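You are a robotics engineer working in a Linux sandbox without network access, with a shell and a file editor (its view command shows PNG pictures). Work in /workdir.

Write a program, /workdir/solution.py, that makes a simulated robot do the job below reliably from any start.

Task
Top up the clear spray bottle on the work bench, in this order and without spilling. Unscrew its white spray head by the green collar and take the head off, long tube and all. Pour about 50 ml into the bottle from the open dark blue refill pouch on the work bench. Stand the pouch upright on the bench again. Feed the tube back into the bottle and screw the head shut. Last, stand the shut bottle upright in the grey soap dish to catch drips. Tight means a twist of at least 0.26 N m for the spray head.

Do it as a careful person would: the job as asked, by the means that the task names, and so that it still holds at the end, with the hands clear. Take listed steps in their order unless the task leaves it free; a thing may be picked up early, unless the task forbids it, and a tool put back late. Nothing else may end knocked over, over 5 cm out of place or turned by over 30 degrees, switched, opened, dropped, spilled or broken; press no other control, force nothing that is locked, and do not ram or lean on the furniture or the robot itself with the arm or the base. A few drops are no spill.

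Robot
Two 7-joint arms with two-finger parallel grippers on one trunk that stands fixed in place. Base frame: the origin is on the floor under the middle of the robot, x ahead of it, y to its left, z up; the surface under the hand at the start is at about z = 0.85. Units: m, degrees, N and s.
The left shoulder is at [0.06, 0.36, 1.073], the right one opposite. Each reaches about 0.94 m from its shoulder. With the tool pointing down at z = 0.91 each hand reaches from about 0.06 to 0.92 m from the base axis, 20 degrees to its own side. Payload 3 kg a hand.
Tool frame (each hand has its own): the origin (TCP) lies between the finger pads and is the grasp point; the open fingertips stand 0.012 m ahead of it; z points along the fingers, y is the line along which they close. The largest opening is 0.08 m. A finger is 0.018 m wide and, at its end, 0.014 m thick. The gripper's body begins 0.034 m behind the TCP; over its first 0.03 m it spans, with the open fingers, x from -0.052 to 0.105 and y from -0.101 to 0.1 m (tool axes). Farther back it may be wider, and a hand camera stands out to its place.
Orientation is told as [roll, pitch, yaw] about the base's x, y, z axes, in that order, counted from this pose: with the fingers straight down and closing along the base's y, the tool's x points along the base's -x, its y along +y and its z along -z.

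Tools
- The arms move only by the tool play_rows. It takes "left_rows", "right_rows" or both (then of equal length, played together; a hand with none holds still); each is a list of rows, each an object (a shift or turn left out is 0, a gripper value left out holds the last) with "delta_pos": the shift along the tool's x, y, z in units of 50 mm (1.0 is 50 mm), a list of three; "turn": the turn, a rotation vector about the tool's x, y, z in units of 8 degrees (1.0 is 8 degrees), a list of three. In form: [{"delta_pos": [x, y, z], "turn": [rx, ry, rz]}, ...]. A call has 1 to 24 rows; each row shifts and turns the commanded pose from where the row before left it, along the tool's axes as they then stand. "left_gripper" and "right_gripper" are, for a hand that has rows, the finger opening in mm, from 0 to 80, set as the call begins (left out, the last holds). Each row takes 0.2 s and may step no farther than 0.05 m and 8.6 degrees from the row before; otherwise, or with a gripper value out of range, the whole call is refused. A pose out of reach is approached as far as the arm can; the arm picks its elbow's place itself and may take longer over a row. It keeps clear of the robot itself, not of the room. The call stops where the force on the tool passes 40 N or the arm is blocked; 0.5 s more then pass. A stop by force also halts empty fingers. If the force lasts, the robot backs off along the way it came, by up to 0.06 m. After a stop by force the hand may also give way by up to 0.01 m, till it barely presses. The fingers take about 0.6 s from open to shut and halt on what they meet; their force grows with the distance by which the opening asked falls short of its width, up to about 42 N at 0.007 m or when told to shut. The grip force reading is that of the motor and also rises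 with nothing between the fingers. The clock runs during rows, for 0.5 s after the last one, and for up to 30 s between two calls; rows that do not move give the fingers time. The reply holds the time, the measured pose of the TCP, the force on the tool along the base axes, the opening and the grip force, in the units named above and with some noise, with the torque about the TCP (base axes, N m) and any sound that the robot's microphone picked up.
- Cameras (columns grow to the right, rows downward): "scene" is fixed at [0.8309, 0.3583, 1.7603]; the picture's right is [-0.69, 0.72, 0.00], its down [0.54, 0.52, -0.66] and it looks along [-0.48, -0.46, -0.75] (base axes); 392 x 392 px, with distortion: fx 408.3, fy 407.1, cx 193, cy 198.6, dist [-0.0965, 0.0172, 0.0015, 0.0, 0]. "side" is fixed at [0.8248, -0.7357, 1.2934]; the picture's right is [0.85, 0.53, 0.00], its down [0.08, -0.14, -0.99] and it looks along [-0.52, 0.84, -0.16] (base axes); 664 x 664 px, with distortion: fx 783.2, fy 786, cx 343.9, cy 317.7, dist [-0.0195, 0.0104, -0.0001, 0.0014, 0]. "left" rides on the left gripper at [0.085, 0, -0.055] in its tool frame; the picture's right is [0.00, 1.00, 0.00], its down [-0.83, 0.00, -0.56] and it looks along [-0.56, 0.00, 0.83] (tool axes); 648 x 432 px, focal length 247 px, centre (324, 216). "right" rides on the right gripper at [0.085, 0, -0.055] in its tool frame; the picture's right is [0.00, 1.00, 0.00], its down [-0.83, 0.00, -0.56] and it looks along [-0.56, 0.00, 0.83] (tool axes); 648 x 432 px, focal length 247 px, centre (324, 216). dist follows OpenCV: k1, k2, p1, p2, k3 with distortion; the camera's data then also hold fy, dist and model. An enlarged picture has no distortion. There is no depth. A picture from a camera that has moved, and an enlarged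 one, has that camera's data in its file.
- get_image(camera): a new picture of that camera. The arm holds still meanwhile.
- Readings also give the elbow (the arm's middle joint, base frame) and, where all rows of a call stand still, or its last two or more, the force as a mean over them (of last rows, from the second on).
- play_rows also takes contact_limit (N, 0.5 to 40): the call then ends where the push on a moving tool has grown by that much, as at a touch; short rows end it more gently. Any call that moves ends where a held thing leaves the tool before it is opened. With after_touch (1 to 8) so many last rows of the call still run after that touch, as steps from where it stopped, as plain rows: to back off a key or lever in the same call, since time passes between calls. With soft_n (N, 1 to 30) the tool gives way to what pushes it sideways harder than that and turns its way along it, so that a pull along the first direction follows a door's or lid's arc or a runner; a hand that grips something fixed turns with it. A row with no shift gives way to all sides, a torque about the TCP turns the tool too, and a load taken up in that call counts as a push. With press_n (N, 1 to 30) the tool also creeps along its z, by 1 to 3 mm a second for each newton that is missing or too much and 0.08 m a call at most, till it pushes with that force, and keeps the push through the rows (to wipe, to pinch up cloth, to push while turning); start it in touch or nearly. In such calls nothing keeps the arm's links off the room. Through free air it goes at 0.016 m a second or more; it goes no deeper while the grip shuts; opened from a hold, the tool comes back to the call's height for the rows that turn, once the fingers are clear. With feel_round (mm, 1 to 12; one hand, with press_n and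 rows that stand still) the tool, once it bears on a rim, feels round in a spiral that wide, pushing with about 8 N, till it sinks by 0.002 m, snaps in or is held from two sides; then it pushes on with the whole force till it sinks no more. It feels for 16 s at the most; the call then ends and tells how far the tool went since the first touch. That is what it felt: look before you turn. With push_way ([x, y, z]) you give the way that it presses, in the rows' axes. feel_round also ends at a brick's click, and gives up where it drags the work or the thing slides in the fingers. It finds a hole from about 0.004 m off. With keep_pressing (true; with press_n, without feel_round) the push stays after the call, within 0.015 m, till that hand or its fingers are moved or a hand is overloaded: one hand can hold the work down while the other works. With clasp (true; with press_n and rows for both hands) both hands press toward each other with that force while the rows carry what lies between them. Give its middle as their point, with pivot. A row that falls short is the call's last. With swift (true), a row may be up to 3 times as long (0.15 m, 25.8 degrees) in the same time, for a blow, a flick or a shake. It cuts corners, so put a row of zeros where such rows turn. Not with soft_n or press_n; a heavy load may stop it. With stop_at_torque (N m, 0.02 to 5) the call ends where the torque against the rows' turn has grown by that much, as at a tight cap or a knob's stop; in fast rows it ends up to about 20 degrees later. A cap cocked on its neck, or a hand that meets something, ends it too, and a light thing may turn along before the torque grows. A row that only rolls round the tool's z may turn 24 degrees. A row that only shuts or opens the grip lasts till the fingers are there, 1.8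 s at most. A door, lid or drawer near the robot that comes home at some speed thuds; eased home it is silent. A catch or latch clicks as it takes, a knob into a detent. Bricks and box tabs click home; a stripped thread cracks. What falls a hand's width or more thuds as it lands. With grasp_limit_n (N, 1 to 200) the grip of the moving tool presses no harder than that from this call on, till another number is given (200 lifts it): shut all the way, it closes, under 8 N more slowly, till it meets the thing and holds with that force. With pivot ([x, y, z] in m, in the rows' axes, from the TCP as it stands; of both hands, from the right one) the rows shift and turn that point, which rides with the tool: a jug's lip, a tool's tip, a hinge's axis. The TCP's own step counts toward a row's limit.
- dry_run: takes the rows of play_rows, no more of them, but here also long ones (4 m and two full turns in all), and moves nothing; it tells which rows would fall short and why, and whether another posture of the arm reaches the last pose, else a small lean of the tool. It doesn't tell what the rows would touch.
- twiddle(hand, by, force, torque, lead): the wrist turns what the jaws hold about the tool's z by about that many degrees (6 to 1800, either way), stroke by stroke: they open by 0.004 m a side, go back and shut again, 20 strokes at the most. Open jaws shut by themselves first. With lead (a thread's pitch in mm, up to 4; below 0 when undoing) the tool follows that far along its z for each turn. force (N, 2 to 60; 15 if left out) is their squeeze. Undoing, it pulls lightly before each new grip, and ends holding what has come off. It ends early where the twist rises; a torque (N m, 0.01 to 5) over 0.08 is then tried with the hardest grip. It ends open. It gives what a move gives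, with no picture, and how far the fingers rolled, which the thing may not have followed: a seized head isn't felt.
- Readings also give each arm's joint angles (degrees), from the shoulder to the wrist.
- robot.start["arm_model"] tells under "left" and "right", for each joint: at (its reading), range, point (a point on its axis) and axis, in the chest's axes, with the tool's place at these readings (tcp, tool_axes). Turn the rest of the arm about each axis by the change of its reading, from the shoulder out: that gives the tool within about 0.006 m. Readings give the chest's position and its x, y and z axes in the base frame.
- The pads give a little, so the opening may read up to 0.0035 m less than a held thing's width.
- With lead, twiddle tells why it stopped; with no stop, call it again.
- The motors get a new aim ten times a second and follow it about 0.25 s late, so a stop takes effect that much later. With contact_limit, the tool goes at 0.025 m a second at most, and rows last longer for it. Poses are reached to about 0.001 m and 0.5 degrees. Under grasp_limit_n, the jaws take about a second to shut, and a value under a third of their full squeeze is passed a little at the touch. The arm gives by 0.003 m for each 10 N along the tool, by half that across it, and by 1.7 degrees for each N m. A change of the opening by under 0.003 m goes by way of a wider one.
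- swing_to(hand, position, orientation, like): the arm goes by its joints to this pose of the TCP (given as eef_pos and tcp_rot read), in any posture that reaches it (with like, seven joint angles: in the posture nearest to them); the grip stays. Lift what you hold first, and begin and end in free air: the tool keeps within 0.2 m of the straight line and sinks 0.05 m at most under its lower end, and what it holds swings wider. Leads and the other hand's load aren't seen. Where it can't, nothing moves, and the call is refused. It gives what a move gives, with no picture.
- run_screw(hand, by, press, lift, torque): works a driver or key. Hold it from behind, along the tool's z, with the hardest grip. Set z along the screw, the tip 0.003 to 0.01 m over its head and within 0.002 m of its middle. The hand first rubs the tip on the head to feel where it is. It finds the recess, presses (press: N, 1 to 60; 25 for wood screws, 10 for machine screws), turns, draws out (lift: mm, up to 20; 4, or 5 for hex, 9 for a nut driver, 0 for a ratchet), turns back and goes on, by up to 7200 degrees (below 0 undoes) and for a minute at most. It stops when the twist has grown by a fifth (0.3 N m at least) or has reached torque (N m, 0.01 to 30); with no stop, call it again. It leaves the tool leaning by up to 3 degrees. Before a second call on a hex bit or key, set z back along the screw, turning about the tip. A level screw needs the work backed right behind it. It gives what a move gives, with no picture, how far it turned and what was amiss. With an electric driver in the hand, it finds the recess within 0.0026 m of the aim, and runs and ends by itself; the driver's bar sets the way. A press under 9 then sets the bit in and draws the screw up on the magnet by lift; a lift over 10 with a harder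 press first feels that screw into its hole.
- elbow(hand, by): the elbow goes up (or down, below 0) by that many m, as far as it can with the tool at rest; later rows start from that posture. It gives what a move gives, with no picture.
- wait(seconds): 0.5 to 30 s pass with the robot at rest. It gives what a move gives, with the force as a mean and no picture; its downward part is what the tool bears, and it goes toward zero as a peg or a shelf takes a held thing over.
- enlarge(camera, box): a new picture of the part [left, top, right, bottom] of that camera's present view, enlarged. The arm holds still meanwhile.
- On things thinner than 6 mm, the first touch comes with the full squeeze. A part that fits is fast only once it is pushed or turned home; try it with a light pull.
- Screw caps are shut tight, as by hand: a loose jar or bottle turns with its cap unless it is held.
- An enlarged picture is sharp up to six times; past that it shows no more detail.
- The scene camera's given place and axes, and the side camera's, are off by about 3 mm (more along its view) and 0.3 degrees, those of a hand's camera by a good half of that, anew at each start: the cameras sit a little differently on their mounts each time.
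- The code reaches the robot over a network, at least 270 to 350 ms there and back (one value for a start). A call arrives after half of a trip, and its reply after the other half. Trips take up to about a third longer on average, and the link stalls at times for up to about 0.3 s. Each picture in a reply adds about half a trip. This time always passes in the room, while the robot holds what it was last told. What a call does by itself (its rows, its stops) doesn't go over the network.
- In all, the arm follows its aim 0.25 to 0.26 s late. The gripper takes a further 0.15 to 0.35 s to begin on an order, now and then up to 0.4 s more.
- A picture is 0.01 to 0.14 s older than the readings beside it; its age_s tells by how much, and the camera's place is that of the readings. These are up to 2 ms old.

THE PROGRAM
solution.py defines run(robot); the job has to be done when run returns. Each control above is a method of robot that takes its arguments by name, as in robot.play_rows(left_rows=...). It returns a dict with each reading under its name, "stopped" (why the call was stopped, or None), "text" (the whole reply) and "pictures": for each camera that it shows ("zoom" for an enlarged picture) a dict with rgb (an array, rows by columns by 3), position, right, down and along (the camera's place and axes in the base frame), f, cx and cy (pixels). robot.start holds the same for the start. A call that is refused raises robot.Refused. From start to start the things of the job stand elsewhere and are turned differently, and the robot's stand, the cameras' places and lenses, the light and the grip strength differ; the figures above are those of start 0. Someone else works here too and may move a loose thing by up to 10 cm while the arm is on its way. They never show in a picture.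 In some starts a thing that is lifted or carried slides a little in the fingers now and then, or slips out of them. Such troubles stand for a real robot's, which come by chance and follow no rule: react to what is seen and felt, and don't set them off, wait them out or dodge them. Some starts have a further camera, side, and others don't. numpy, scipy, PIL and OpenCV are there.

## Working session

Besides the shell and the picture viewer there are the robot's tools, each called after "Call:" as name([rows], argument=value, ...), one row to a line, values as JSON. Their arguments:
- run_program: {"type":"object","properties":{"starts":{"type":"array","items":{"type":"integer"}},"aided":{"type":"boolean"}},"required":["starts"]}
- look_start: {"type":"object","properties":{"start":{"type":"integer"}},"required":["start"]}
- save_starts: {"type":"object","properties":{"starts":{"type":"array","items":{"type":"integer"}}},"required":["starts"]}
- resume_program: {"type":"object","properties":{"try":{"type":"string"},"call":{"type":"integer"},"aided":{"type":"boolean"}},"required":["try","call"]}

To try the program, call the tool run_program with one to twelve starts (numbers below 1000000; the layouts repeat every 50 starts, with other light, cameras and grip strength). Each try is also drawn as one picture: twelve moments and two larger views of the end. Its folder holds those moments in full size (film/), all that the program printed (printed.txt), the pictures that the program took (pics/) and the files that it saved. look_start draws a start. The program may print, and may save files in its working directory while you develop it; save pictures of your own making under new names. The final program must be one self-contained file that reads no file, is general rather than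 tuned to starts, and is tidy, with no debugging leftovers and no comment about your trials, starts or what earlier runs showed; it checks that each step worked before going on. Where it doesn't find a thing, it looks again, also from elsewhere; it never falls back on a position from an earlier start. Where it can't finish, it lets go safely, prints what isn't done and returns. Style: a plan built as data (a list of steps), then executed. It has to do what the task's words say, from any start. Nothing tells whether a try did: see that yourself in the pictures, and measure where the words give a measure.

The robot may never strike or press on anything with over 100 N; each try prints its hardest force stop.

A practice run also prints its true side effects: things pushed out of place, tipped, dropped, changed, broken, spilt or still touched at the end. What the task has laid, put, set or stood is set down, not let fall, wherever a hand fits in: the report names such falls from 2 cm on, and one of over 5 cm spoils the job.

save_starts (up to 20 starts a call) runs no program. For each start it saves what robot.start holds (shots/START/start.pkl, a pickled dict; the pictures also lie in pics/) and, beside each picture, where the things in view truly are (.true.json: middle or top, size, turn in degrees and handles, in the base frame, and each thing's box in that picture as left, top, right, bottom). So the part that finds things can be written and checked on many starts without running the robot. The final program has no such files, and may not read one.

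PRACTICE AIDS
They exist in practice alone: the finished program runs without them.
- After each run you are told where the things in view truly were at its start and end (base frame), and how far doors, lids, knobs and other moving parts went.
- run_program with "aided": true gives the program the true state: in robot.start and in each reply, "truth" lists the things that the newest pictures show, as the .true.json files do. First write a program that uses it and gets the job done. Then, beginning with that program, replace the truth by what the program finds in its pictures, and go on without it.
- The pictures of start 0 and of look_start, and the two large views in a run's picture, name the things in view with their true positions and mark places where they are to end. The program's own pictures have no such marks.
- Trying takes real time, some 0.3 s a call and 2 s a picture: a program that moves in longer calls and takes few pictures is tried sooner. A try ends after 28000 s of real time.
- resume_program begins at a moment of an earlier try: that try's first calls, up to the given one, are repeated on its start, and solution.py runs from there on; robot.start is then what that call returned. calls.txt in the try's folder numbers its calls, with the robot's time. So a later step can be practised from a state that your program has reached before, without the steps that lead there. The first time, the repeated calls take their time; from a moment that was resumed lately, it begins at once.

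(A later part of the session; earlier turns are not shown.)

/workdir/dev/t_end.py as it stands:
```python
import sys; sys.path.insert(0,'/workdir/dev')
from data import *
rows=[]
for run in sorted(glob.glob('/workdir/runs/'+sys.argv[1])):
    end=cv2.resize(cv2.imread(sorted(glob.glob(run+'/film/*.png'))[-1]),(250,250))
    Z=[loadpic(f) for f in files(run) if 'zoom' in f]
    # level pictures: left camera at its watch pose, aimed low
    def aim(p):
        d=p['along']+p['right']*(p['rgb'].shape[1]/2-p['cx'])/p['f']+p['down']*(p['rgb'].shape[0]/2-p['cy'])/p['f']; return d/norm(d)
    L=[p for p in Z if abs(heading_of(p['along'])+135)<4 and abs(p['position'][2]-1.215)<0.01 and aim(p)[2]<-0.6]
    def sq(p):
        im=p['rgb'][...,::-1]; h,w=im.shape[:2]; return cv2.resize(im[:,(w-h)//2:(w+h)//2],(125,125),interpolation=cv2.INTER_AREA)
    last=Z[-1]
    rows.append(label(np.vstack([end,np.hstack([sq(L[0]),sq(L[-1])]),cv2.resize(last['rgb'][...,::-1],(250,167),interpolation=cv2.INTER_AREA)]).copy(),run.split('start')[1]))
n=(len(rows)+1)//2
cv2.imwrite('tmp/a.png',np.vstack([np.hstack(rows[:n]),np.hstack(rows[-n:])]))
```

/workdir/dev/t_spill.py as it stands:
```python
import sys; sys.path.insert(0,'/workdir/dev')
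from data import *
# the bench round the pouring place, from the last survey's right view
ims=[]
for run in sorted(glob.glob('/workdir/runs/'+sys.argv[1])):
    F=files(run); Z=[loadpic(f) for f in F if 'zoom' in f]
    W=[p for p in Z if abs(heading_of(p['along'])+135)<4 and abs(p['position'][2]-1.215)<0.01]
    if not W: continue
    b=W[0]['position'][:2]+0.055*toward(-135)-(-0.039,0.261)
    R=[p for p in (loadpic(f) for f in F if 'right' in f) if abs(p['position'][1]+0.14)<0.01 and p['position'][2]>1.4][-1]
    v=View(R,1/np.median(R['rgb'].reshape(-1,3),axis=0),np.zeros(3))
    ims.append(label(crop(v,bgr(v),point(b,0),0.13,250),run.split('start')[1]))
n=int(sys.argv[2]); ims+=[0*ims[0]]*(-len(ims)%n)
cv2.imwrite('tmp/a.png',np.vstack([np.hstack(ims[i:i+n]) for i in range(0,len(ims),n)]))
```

```bash
cd /workdir; python3 dev/t_spill.py '053*' 6; cp tmp/a.png tmp/b.png; python3 dev/t_end.py '053*'
```

```text
(no output)
```

View /workdir/tmp/a.png

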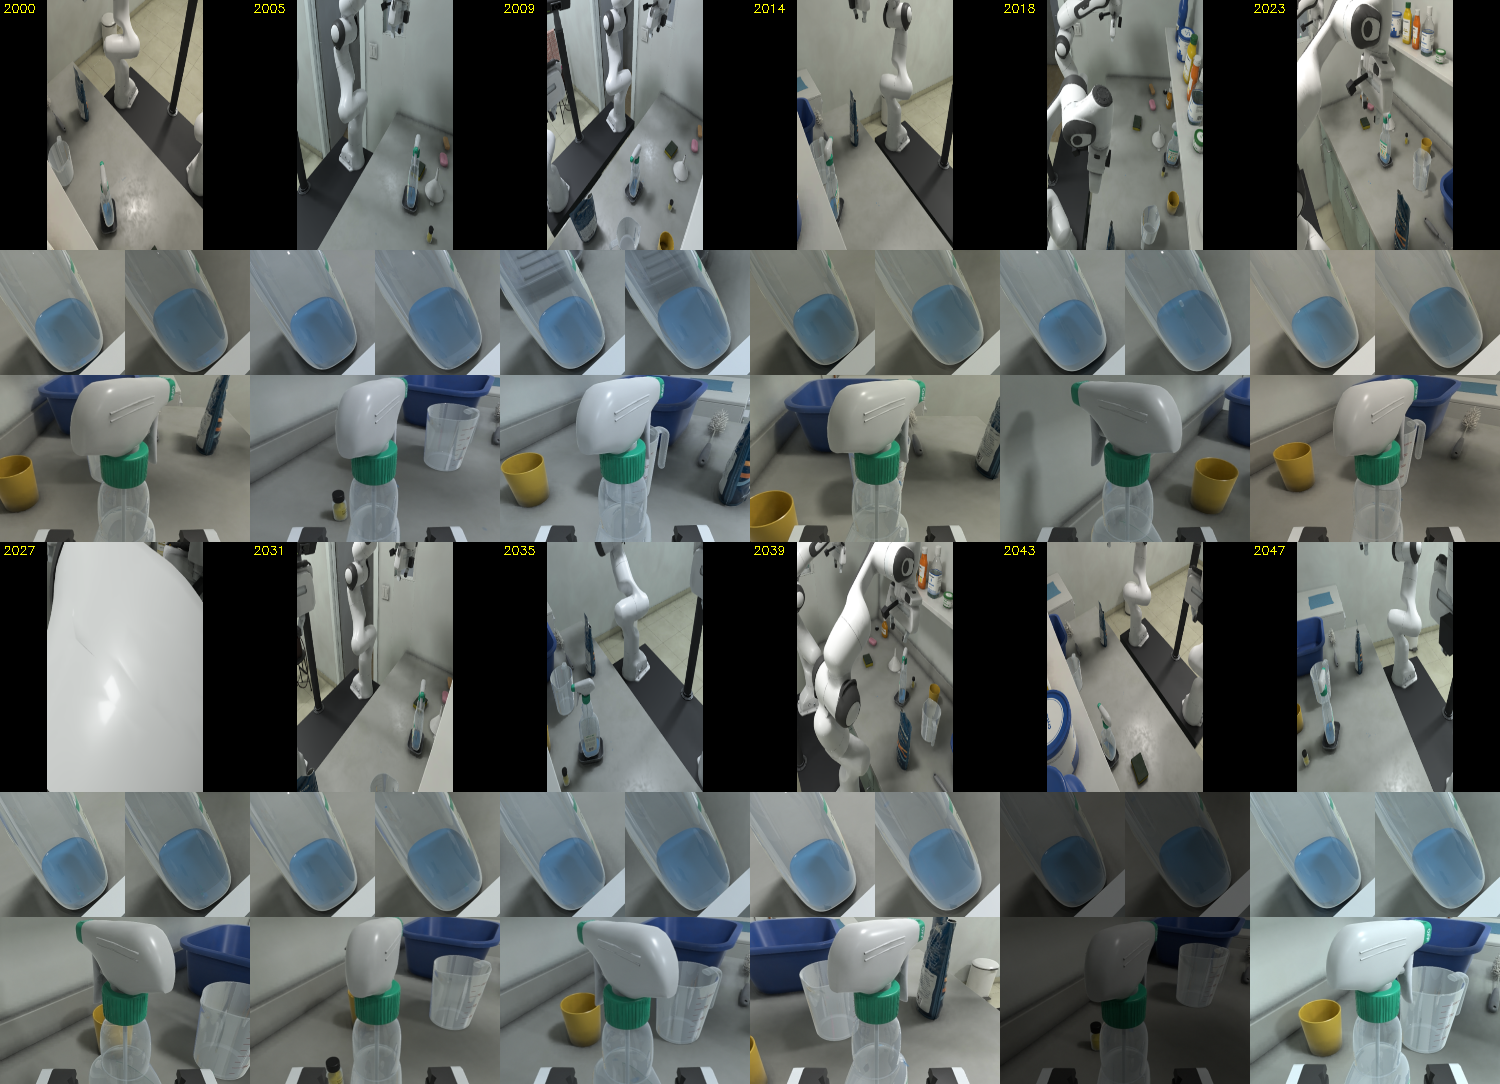

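View /workdir/tmp/b.png

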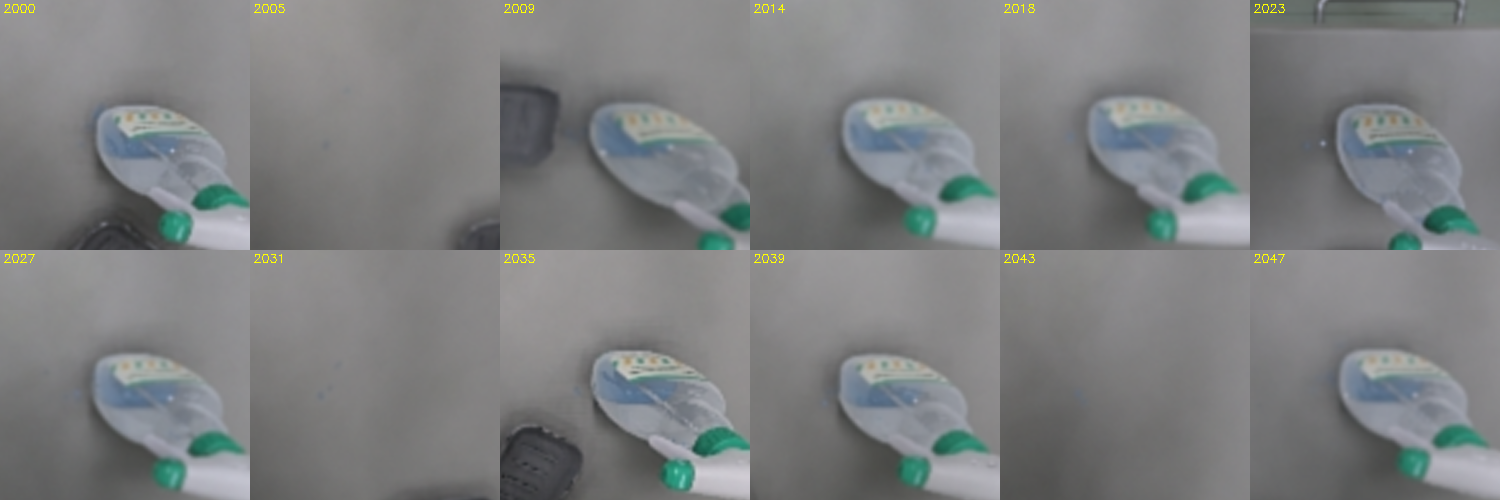

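Call:
run_program(starts=[2101,2103,2106,2110,2112,2117,2120,2125,2129,2132,2136,2140])

```text
start 2101: the program ran to its end; ended at 785 s after 408 calls; force stops 0; side effects: none; picture: runs/054_start2101/film.png
truly, at the start (base frame, m): spray bottle middle [0.523, 0.05, 0.969], turned -90.0 degrees; open refill pouch middle [0.376, -0.17, 0.975], turned 22.0 degrees; bench top top [0.635, -0.07, 0.85], turned -90.0 degrees; soap dish middle [0.646, 0.082, 0.862], turned 12.0 degrees; spray head middle [0.523, 0.05, 0.999], turned -90.0 degrees; spray nozzle middle [0.523, 0.002, 1.12], turned to 90.0 degrees (shut 0.0, open 90.0); trigger middle [0.523, 0.017, 1.088], turned to -0.0 degrees (shut 0.0, open 19.0)
truly, at the end (base frame, m): spray bottle middle [0.642, 0.082, 0.978], turned 0.0 degrees; open refill pouch middle [0.4, -0.419, 0.975], turned 80.0 degrees; bench top top [0.635, -0.07, 0.85], turned -90.0 degrees; soap dish middle [0.646, 0.082, 0.862], turned 12.0 degrees
truly, parts that move: spray nozzle turns from 0 (shut) to 90 (open) degrees: 90 at the start, 90 to 90 on the way, 90 at the end; trigger turns from 0 (shut) to 19 (open) degrees: -0 at the start, -0 to -0 on the way, -0 at the end; middle bench drawer slides from 0 (shut) to 340 (open) mm: 0 at the start, 0 to 0 on the way, 0 at the end; right bench drawer slides from 0 (shut) to 340 (open) mm: 0 at the start, 0 to 0 on the way, 0 at the end; left bench drawer slides from 0 (shut) to 340 (open) mm: 0 at the start, 0 to 0 on the way, 0 at the end; junior shampoo bottle flip lid turns from 0 (shut) to 150 (open) degrees: -0 at the start, -0 to -0 on the way, -0 at the end
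Done: poured about 51 ml.

start 2103: the program ran to its end; ended at 815 s after 395 calls; force stops 0; side effects: none; picture: runs/054_start2103/film.png
truly, at the start (base frame, m): spray bottle middle [0.469, 0.1, 0.969], turned -90.0 degrees; open refill pouch middle [0.331, -0.214, 0.975], turned -12.0 degrees; bench top top [0.585, -0.02, 0.85], turned -90.0 degrees; soap dish middle [0.605, 0.069, 0.862], turned -37.0 degrees; spray nozzle middle [0.469, 0.052, 1.12], turned to 90.0 degrees (shut 0.0, open 90.0); spray head middle [0.469, 0.099, 0.999], turned -90.0 degrees; trigger middle [0.469, 0.066, 1.088], turned to -0.0 degrees (shut 0.0, open 19.0)
truly, at the end (base frame, m): spray bottle middle [0.604, 0.065, 0.978], turned -32.0 degrees; open refill pouch middle [0.402, -0.421, 0.975], turned 81.0 degrees; bench top top [0.585, -0.02, 0.85], turned -90.0 degrees; soap dish middle [0.605, 0.069, 0.862], turned -37.0 degrees
truly, parts that move: spray nozzle turns from 0 (shut) to 90 (open) degrees: 90 at the start, 90 to 90 on the way, 90 at the end; trigger turns from 0 (shut) to 19 (open) degrees: -0 at the start, -0 to -0 on the way, -0 at the end; middle bench drawer slides from 0 (shut) to 340 (open) mm: 0 at the start, 0 to 0 on the way, 0 at the end; right bench drawer slides from 0 (shut) to 340 (open) mm: 0 at the start, 0 to 0 on the way, 0 at the end
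Setback: the right hand has lost its hold.
Done: poured about 52 ml.

start 2106: the program ran to its end; ended at 712 s after 363 calls; force stops 0; side effects: none; picture: runs/054_start2106/film.png
truly, at the start (base frame, m): spray bottle middle [0.43, 0.11, 0.969], turned -90.0 degrees; open refill pouch middle [0.349, -0.292, 0.975], turned 41.0 degrees; bench top top [0.585, -0.07, 0.85], turned -90.0 degrees; soap dish middle [0.518, -0.037, 0.862], turned 1.0 degrees; spray nozzle middle [0.43, 0.062, 1.12], turned to 90.0 degrees (shut 0.0, open 90.0); spray head middle [0.43, 0.11, 0.999], turned -90.0 degrees; trigger middle [0.43, 0.077, 1.088], turned to -0.0 degrees (shut 0.0, open 19.0)
truly, at the end (base frame, m): spray bottle middle [0.518, -0.039, 0.978], turned -13.0 degrees; open refill pouch middle [0.39, -0.398, 0.975], turned 81.0 degrees; bench top top [0.585, -0.07, 0.85], turned -90.0 degrees; soap dish middle [0.518, -0.037, 0.862], turned 1.0 degrees
truly, parts that move: spray nozzle turns from 0 (shut) to 90 (open) degrees: 90 at the start, 90 to 90 on the way, 90 at the end; trigger turns from 0 (shut) to 19 (open) degrees: -0 at the start, -0 to -0 on the way, -0 at the end; middle bench drawer slides from 0 (shut) to 340 (open) mm: 0 at the start, 0 to 0 on the way, 0 at the end; right bench drawer slides from 0 (shut) to 340 (open) mm: 0 at the start, 0 to 0 on the way, 0 at the end
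Done: poured about 52 ml.

start 2110: the program ran to its end; ended at 842 s after 426 calls; force stops 0; side effects: none; picture: runs/054_start2110/film.png
truly, at the start (base frame, m): spray bottle middle [0.469, 0.05, 0.969], turned -90.0 degrees; open refill pouch middle [0.453, -0.098, 0.975], turned 37.0 degrees; bench top top [0.585, -0.07, 0.85], turned -90.0 degrees; soap dish middle [0.705, -0.073, 0.862], turned 5.0 degrees; spray head middle [0.469, 0.049, 0.999], turned -90.0 degrees; spray nozzle middle [0.469, 0.002, 1.12], turned to 90.0 degrees (shut 0.0, open 90.0); trigger middle [0.469, 0.016, 1.088], turned to -0.0 degrees (shut 0.0, open 19.0)
truly, at the end (base frame, m): spray bottle middle [0.706, -0.076, 0.978], turned -1.0 degrees; open refill pouch middle [0.399, -0.417, 0.975], turned 82.0 degrees; bench top top [0.585, -0.07, 0.85], turned -90.0 degrees; soap dish middle [0.705, -0.073, 0.862], turned 5.0 degrees
truly, parts that move: spray nozzle turns from 0 (shut) to 90 (open) degrees: 90 at the start, 90 to 90 on the way, 90 at the end; trigger turns from 0 (shut) to 19 (open) degrees: -0 at the start, -0 to -0 on the way, -0 at the end; middle bench drawer slides from 0 (shut) to 340 (open) mm: 0 at the start, 0 to 0 on the way, 0 at the end; left bench drawer slides from 0 (shut) to 340 (open) mm: 0 at the start, 0 to 0 on the way, 0 at the end; junior shampoo bottle flip lid turns from 0 (shut) to 150 (open) degrees: -0 at the start, -0 to -0 on the way, -0 at the end; shower gel bottle flip lid turns from 0 (shut) to 150 (open) degrees: -0 at the start, -0 to -0 on the way, -0 at the end
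Done: poured about 51 ml.

start 2112: the program ran to its end; ended at 800 s after 391 calls; force stops 0; side effects: none; picture: runs/054_start2112/film.png
truly, at the start (base frame, m): spray bottle middle [0.368, 0.1, 0.969], turned -90.0 degrees; open refill pouch middle [0.41, -0.22, 0.975], turned -94.0 degrees; bench top top [0.585, -0.02, 0.85], turned -90.0 degrees; soap dish middle [0.437, -0.025, 0.862], turned -8.0 degrees; spray head middle [0.368, 0.099, 0.999], turned -90.0 degrees; spray nozzle middle [0.368, 0.052, 1.12], turned to 90.0 degrees (shut 0.0, open 90.0); trigger middle [0.368, 0.066, 1.088], turned to -0.0 degrees (shut 0.0, open 19.0); measuring jug middle [0.579, -0.27, 0.922], turned -120.0 degrees
truly, at the end (base frame, m): spray bottle middle [0.44, -0.022, 0.978], turned -19.0 degrees; open refill pouch middle [0.364, -0.373, 0.975], turned 81.0 degrees; bench top top [0.585, -0.02, 0.85], turned -90.0 degrees; soap dish middle [0.437, -0.025, 0.862], turned -8.0 degrees
truly, parts that move: spray nozzle turns from 0 (shut) to 90 (open) degrees: 90 at the start, 90 to 90 on the way, 90 at the end; trigger turns from 0 (shut) to 19 (open) degrees: -0 at the start, -0 to -0 on the way, -0 at the end; middle bench drawer slides from 0 (shut) to 340 (open) mm: 0 at the start, 0 to 0 on the way, 0 at the end; right bench drawer slides from 0 (shut) to 340 (open) mm: 0 at the start, 0 to 0 on the way, 0 at the end
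Done: poured about 50 ml.

start 2117: the program ran to its end; ended at 784 s after 401 calls; force stops 0; side effects: none; picture: runs/054_start2117/film.png
truly, at the start (base frame, m): spray bottle middle [0.478, 0.1, 0.969], turned -90.0 degrees; open refill pouch middle [0.43, -0.086, 0.975], turned -141.0 degrees; bench top top [0.585, -0.02, 0.85], turned -90.0 degrees; soap dish middle [0.702, 0.074, 0.862], turned -1.0 degrees; spray head middle [0.478, 0.099, 0.999], turned -90.0 degrees; soda crystals tub middle [0.87, 0.33, 1.405], turned -89.0 degrees; lid middle [0.87, 0.33, 1.466], turned -89.0 degrees; spray nozzle middle [0.478, 0.052, 1.12], turned to 90.0 degrees (shut 0.0, open 90.0); junior shampoo bottle middle [0.87, 0.17, 1.439], turned -80.0 degrees; trigger middle [0.478, 0.066, 1.088], turned to -0.0 degrees (shut 0.0, open 19.0); junior shampoo bottle flip lid middle [0.87, 0.17, 1.542], turned to -0.0 degrees (shut 0.0, open 150.0); fabric softener middle [0.87, 0.5, 1.473], turned -98.0 degrees; shower gel bottle middle [0.87, 0.06, 1.43], turned -98.0 degrees; shower gel bottle flip lid middle [0.87, 0.06, 1.522], turned to -0.0 degrees (shut 0.0, open 150.0)
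truly, at the end (base frame, m): spray bottle middle [0.703, 0.073, 0.978], turned 2.0 degrees; open refill pouch middle [0.403, -0.418, 0.975], turned 81.0 degrees; bench top top [0.585, -0.02, 0.85], turned -90.0 degrees; soap dish middle [0.702, 0.074, 0.862], turned -1.0 degrees
truly, parts that move: spray nozzle turns from 0 (shut) to 90 (open) degrees: 90 at the start, 90 to 90 on the way, 90 at the end; trigger turns from 0 (shut) to 19 (open) degrees: -0 at the start, -0 to -0 on the way, -0 at the end; junior shampoo bottle flip lid turns from 0 (shut) to 150 (open) degrees: -0 at the start, -0 to -0 on the way, -0 at the end; shower gel bottle flip lid turns from 0 (shut) to 150 (open) degrees: -0 at the start, -0 to -0 on the way, -0 at the end; middle bench drawer slides from 0 (shut) to 340 (open) mm: 0 at the start, 0 to 0 on the way, 0 at the end; right bench drawer slides from 0 (shut) to 340 (open) mm: 0 at the start, 0 to 0 on the way, 0 at the end
Done: poured about 53 ml.

start 2120: the program ran to its end; ended at 826 s after 414 calls; force stops 0; side effects: none; picture: runs/054_start2120/film.png
truly, at the start (base frame, m): spray bottle middle [0.486, 0.1, 0.969], turned -90.0 degrees; open refill pouch middle [0.6, -0.08, 0.975], turned 63.0 degrees; bench top top [0.585, -0.02, 0.85], turned -90.0 degrees; soap dish middle [0.695, 0.1, 0.862], turned 168.0 degrees; spray head middle [0.486, 0.099, 0.999], turned -90.0 degrees; spray nozzle middle [0.486, 0.052, 1.12], turned to 90.0 degrees (shut 0.0, open 90.0); trigger middle [0.486, 0.066, 1.088], turned to -0.0 degrees (shut 0.0, open 19.0); junior shampoo bottle middle [0.87, 0.17, 1.439], turned -80.0 degrees
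truly, at the end (base frame, m): spray bottle middle [0.697, 0.097, 0.978], turned -15.0 degrees; open refill pouch middle [0.399, -0.419, 0.975], turned 81.0 degrees; bench top top [0.585, -0.02, 0.85], turned -90.0 degrees; soap dish middle [0.695, 0.1, 0.862], turned 168.0 degrees
truly, parts that move: spray nozzle turns from 0 (shut) to 90 (open) degrees: 90 at the start, 90 to 90 on the way, 90 at the end; trigger turns from 0 (shut) to 19 (open) degrees: -0 at the start, -0 to -0 on the way, -0 at the end; middle bench drawer slides from 0 (shut) to 340 (open) mm: 0 at the start, 0 to 0 on the way, 0 at the end; right bench drawer slides from 0 (shut) to 340 (open) mm: 0 at the start, 0 to 0 on the way, 0 at the end
Setback: the right hand has lost its hold.
Done: poured about 50 ml.

start 2125: the program ran to its end; ended at 803 s after 423 calls; force stops 0; side effects: none; picture: runs/054_start2125/film.png
truly, at the start (base frame, m): spray bottle middle [0.359, 0.05, 0.969], turned -90.0 degrees; open refill pouch middle [0.521, -0.036, 0.975], turned -55.0 degrees; bench top top [0.585, -0.07, 0.85], turned -90.0 degrees; soap dish middle [0.377, 0.211, 0.862], turned -41.0 degrees; spray nozzle middle [0.359, 0.002, 1.12], turned to 90.0 degrees (shut 0.0, open 90.0); spray head middle [0.359, 0.05, 0.999], turned -90.0 degrees; trigger middle [0.359, 0.017, 1.088], turned to -0.0 degrees (shut 0.0, open 19.0)
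truly, at the end (base frame, m): spray bottle middle [0.376, 0.211, 0.978], turned -34.0 degrees; open refill pouch middle [0.383, -0.416, 0.975], turned 80.0 degrees; bench top top [0.585, -0.07, 0.85], turned -90.0 degrees; soap dish middle [0.377, 0.211, 0.862], turned -41.0 degrees; spray head middle [0.377, 0.211, 1.009], turned -37.0 degrees; spray nozzle middle [0.414, 0.182, 1.129], turned to 90.0 degrees (shut 0.0, open 90.0); trigger middle [0.403, 0.191, 1.098], turned to -0.0 degrees (shut 0.0, open 19.0)
truly, parts that move: spray nozzle turns from 0 (shut) to 90 (open) degrees: 90 at the start, 90 to 90 on the way, 90 at the end; trigger turns from 0 (shut) to 19 (open) degrees: -0 at the start, -0 to -0 on the way, -0 at the end; middle bench drawer slides from 0 (shut) to 340 (open) mm: 0 at the start, 0 to 0 on the way, 0 at the end; right bench drawer slides from 0 (shut) to 340 (open) mm: 0 at the start, 0 to 0 on the way, 0 at the end; left bench drawer slides from 0 (shut) to 340 (open) mm: 0 at the start, 0 to 0 on the way, 0 at the end
Done: poured about 51 ml.

start 2129: the program ran to its end; ended at 742 s after 370 calls; force stops 0; side effects: none; picture: runs/054_start2129/film.png
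truly, at the start (base frame, m): spray bottle middle [0.48, 0.019, 0.969], turned -90.0 degrees; open refill pouch middle [0.431, -0.205, 0.975], turned -49.0 degrees; bench top top [0.635, -0.02, 0.85], turned -90.0 degrees; soap dish middle [0.656, -0.088, 0.862], turned 124.0 degrees; spray head middle [0.48, 0.018, 0.999], turned -90.0 degrees; spray nozzle middle [0.48, -0.029, 1.12], turned to 90.0 degrees (shut 0.0, open 90.0); trigger middle [0.48, -0.015, 1.088], turned to -0.0 degrees (shut 0.0, open 19.0)
truly, at the end (base frame, m): spray bottle middle [0.655, -0.087, 0.978], turned -53.0 degrees; open refill pouch middle [0.402, -0.415, 0.975], turned 80.0 degrees; bench top top [0.635, -0.02, 0.85], turned -90.0 degrees; soap dish middle [0.656, -0.088, 0.862], turned 124.0 degrees
truly, parts that move: spray nozzle turns from 0 (shut) to 90 (open) degrees: 90 at the start, 90 to 90 on the way, 90 at the end; trigger turns from 0 (shut) to 19 (open) degrees: -0 at the start, -0 to -0 on the way, -0 at the end; middle bench drawer slides from 0 (shut) to 340 (open) mm: 0 at the start, 0 to 0 on the way, 0 at the end; right bench drawer slides from 0 (shut) to 340 (open) mm: 0 at the start, 0 to 0 on the way, 0 at the end
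Done: poured about 51 ml.

start 2132: the program ran to its end; ended at 730 s after 371 calls; force stops 0; side effects: none; picture: runs/054_start2132/film.png
truly, at the start (base frame, m): spray bottle middle [0.43, 0.009, 0.969], turned -90.0 degrees; open refill pouch middle [0.467, -0.201, 0.975], turned 51.0 degrees; bench top top [0.585, -0.02, 0.85], turned -90.0 degrees; soap dish middle [0.556, 0.214, 0.862], turned 68.0 degrees; spray nozzle middle [0.43, -0.039, 1.12], turned to 90.0 degrees (shut 0.0, open 90.0); spray head middle [0.43, 0.009, 0.999], turned -90.0 degrees; trigger middle [0.43, -0.024, 1.088], turned to -0.0 degrees (shut 0.0, open 19.0)
truly, at the end (base frame, m): spray bottle middle [0.557, 0.214, 0.978], turned -101.0 degrees; open refill pouch middle [0.401, -0.418, 0.975], turned 80.0 degrees; bench top top [0.585, -0.02, 0.85], turned -90.0 degrees; soap dish middle [0.556, 0.214, 0.862], turned 68.0 degrees; spray head middle [0.557, 0.214, 1.009], turned -107.0 degrees; spray nozzle middle [0.543, 0.168, 1.129], turned to 90.0 degrees (shut 0.0, open 90.0); trigger middle [0.547, 0.182, 1.098], turned to -0.0 degrees (shut 0.0, open 19.0)
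truly, parts that move: spray nozzle turns from 0 (shut) to 90 (open) degrees: 90 at the start, 90 to 90 on the way, 90 at the end; trigger turns from 0 (shut) to 19 (open) degrees: -0 at the start, -0 to -0 on the way, -0 at the end; middle bench drawer slides from 0 (shut) to 340 (open) mm: 0 at the start, 0 to 0 on the way, 0 at the end; right bench drawer slides from 0 (shut) to 340 (open) mm: 0 at the start, 0 to 0 on the way, 0 at the end; soap dispenser pump slides from 0 (shut) to 13 (open) mm: -0 at the start, -0 to -0 on the way, -0 at the end; left bench drawer slides from 0 (shut) to 340 (open) mm: 0 at the start, 0 to 0 on the way, 0 at the end
Done: poured about 52 ml.

start 2136: the program ran to its end; ended at 727 s after 365 calls; force stops 0; side effects: none; picture: runs/054_start2136/film.png
truly, at the start (base frame, m): spray bottle middle [0.43, 0.094, 0.969], turned -90.0 degrees; open refill pouch middle [0.294, -0.131, 0.975], turned 37.0 degrees; bench top top [0.585, -0.07, 0.85], turned -90.0 degrees; soap dish middle [0.536, 0.039, 0.862], turned 89.0 degrees; spray head middle [0.43, 0.093, 0.999], turned -90.0 degrees; spray nozzle middle [0.43, 0.046, 1.12], turned to 90.0 degrees (shut 0.0, open 90.0); trigger middle [0.43, 0.06, 1.088], turned to -0.0 degrees (shut 0.0, open 19.0); soda crystals tub middle [0.87, 0.28, 1.405], turned -89.0 degrees
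truly, at the end (base frame, m): spray bottle middle [0.535, 0.038, 0.978], turned -89.0 degrees; open refill pouch middle [0.373, -0.446, 0.975], turned 82.0 degrees; bench top top [0.585, -0.07, 0.85], turned -90.0 degrees; soap dish middle [0.536, 0.039, 0.862], turned 89.0 degrees
truly, parts that move: spray nozzle turns from 0 (shut) to 90 (open) degrees: 90 at the start, 90 to 90 on the way, 90 at the end; trigger turns from 0 (shut) to 19 (open) degrees: -0 at the start, -0 to -0 on the way, -0 at the end; middle bench drawer slides from 0 (shut) to 340 (open) mm: 0 at the start, 0 to 0 on the way, 0 at the end; right bench drawer slides from 0 (shut) to 340 (open) mm: 0 at the start, 0 to 0 on the way, 0 at the end; left bench drawer slides from 0 (shut) to 340 (open) mm: 0 at the start, 0 to 0 on the way, 0 at the end
Done: poured about 50 ml.

start 2140: the program ran to its end; ended at 723 s after 368 calls; force stops 0; side effects: none; picture: runs/054_start2140/film.png
truly, at the start (base frame, m): spray bottle middle [0.384, 0.1, 0.969], turned -90.0 degrees; open refill pouch middle [0.542, -0.075, 0.975], turned 88.0 degrees; bench top top [0.585, -0.02, 0.85], turned -90.0 degrees; soap dish middle [0.511, 0.107, 0.862], turned -98.0 degrees; spray nozzle middle [0.384, 0.052, 1.12], turned to 90.0 degrees (shut 0.0, open 90.0); spray head middle [0.384, 0.099, 0.999], turned -90.0 degrees; trigger middle [0.384, 0.066, 1.088], turned to -0.0 degrees (shut 0.0, open 19.0); shower gel bottle middle [0.87, 0.06, 1.43], turned -98.0 degrees
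truly, at the end (base frame, m): spray bottle middle [0.513, 0.107, 0.978], turned -92.0 degrees; open refill pouch middle [0.37, -0.49, 0.975], turned 80.0 degrees; bench top top [0.585, -0.02, 0.85], turned -90.0 degrees; soap dish middle [0.511, 0.107, 0.862], turned -98.0 degrees; spray head middle [0.513, 0.107, 1.009], turned -92.0 degrees
truly, parts that move: spray nozzle turns from 0 (shut) to 90 (open) degrees: 90 at the start, 90 to 90 on the way, 90 at the end; trigger turns from 0 (shut) to 19 (open) degrees: -0 at the start, -0 to -0 on the way, -0 at the end; middle bench drawer slides from 0 (shut) to 340 (open) mm: 0 at the start, 0 to 0 on the way, 0 at the end; right bench drawer slides from 0 (shut) to 340 (open) mm: 0 at the start, 0 to 0 on the way, 0 at the end
Done: poured about 52 ml.
```

```bash
cd /workdir; python3 dev/t_spill.py '054*' 12; cp tmp/a.png tmp/b.png; python3 dev/t_end.py '054*'; python3 - <<'P'
import cv2,numpy as np
a=cv2.imread('/workdir/tmp/a.png'); b=cv2.imread('/workdir/tmp/b.png')
cv2.imwrite('/workdir/tmp/a.png',np.vstack([a,np.hstack([b[:,i*250:i*250+125][np.r_[0:18,70:200]] for i in range(12)])]))
P
for s in 2103 2120; do ls runs/054_start$s/pics | grep png | sed 's/.png//; s/_zoom/z/; s/_left/L/; s/_right/R/' | tr '\n' ' '; echo; sed -n 1,3p runs/054_start$s/calls.txt | cut -c1-200; grep -n "gripper" runs/054_start$s/calls.txt | grep "34" | cut -c1-120; done
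```

```text
000L 000R 000_scene 000_side 002L 005R 007L 010R 015R 033R 039L 042z 061z 066z 072z 091z 097z 110z 127z 133z 145z 161z 164z 166R 168R 178R 181R 183R 186z 189z 191R 193R 198z 199z 203z 204z 207z 208z 212z 213z 214z 218z 219z 220z 225z 226z 227z 231z 249R 253z 255z 260z 262z 286z 304z 310z 323z 341z 346z 375L 377R 379L 381R 384L 411z 415L 430L 432R 443z 
1 2.2 s play_rows
2 2.6 s get_image
3 5.3 s play_rows
000L 000R 000_scene 000_side 002L 005R 007L 010R 015R 027L 030R 032L 035R 040R 056R 062L 065z 082z 087z 094z 112z 118z 130z 147z 152z 164z 180z 182z 185R 187R 191z 192z 197z 198z 200z 201z 206z 207z 208z 212z 213z 214z 218z 219z 221z 225z 242R 247z 249z 254z 256z 300z 318z 324z 337z 355z 360z 390L 392R 394L 396R 399L 427z 431L 447L 449R 460z 
1 2.3 s play_rows
2 2.7 s get_image
3 5.3 s play_rows
```

View /workdir/tmp/a.png

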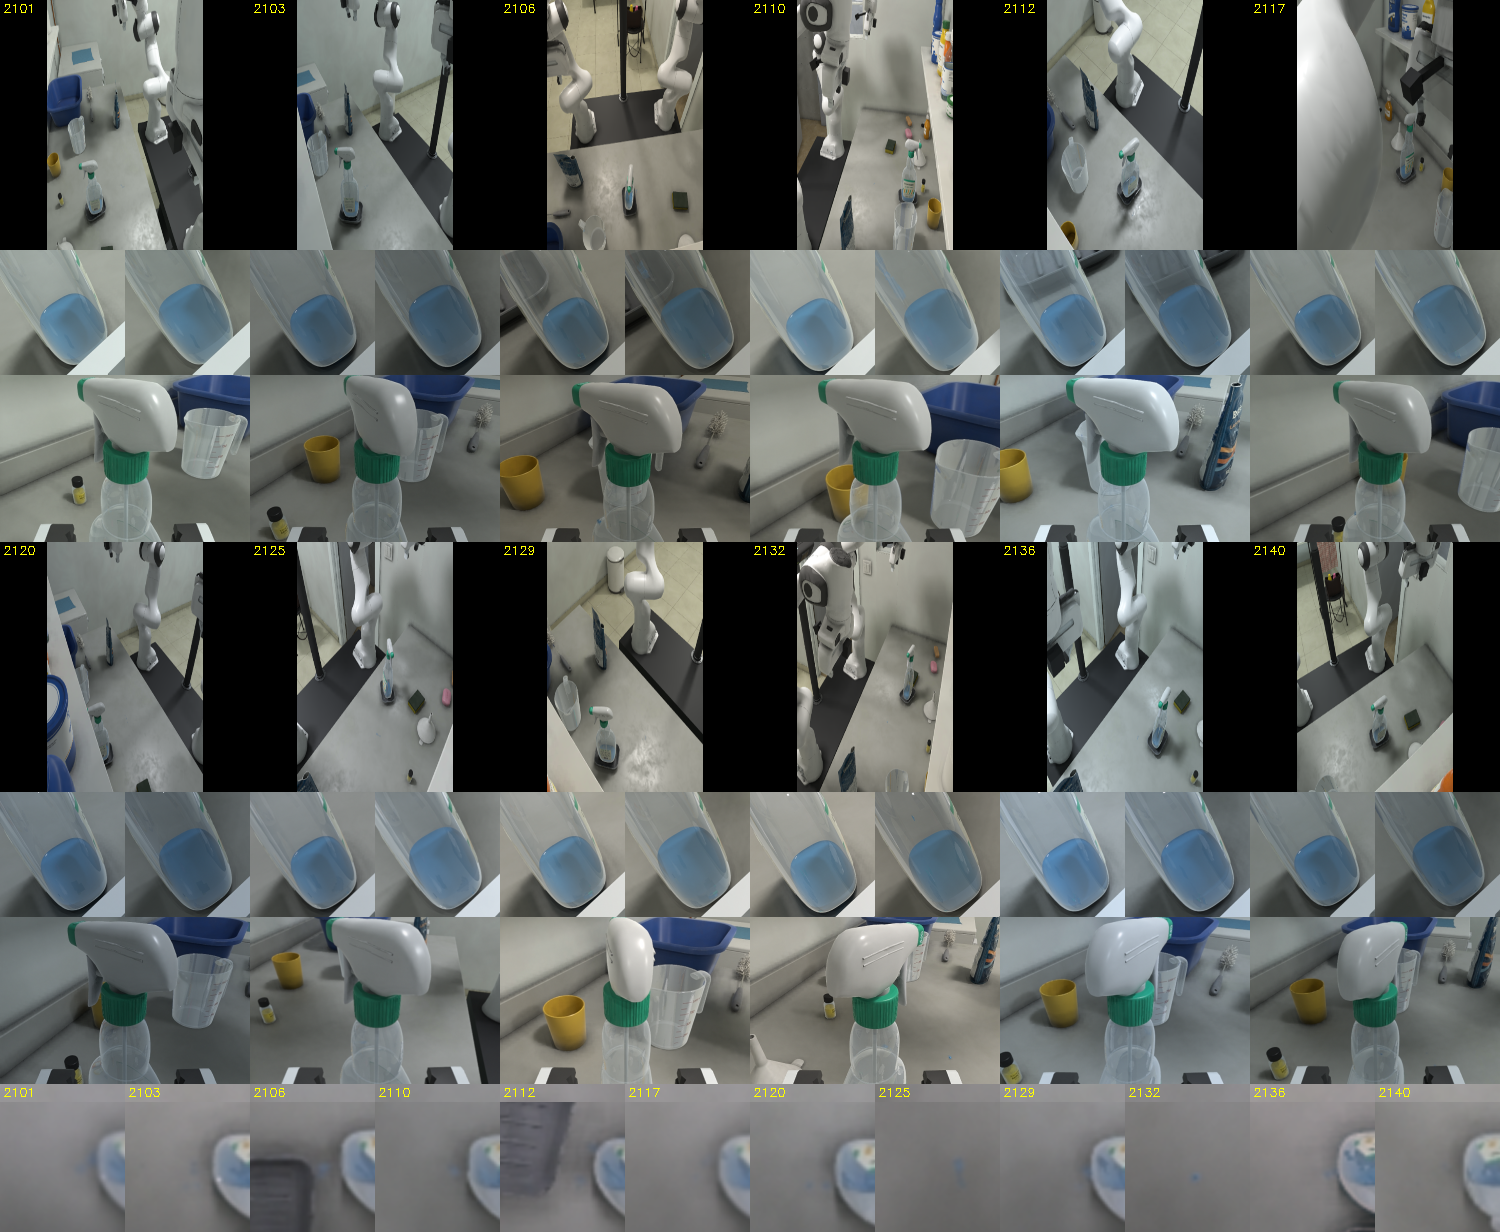

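```bash
cd /workdir; python3 - <<'P'
import cv2,numpy as np
r=lambda s,n: cv2.putText(cv2.resize(cv2.imread(f'runs/054_start{s}/pics/{n}_right.png'),(380,253)),f'{s} {n}',(4,16),0,0.5,(0,255,255))
cv2.imwrite('tmp/a.png',np.hstack([r(2103,'168'),r(2103,'193'),r(2120,'015'),r(2120,'040')]))
P
sed -n 9,22p runs/054_start2120/calls.txt | tr '\n' ';'; echo; grep -n get_image runs/054_start2103/calls.txt | sed -n 7,11p | tr '\n' ';'; echo; n=$(grep get_image runs/054_start2103/calls.txt | sed -n 9p | cut -d' ' -f1); sed -n "$n,$((n+10))p" runs/054_start2103/calls.txt | tr '\n' ';'
```

```text
9 27.2 s play_rows;10 27.6 s dry_run;11 30.6 s play_rows;12 31.0 s get_image;13 34.6 s play_rows;14 36.3 s play_rows;15 38.1 s play_rows;16 39.8 s play_rows;17 41.4 s play_rows;18 42.8 s wait;19 44.8 s play_rows;20 46.3 s play_rows;21 46.6 s get_image;22 50.0 s play_rows;
29:29 73.7 s get_image;133:133 307.2 s get_image;135:135 311.6 s get_image;144:144 332.2 s get_image;146:146 335.1 s get_image;
135 311.6 s get_image;136 316.1 s play_rows;137 317.8 s play_rows;138 319.9 s play_rows;139 321.6 s play_rows;140 323.1 s play_rows;141 324.5 s wait;142 326.6 s play_rows;143 331.9 s play_rows;144 332.2 s get_image;145 334.7 s play_rows;
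```

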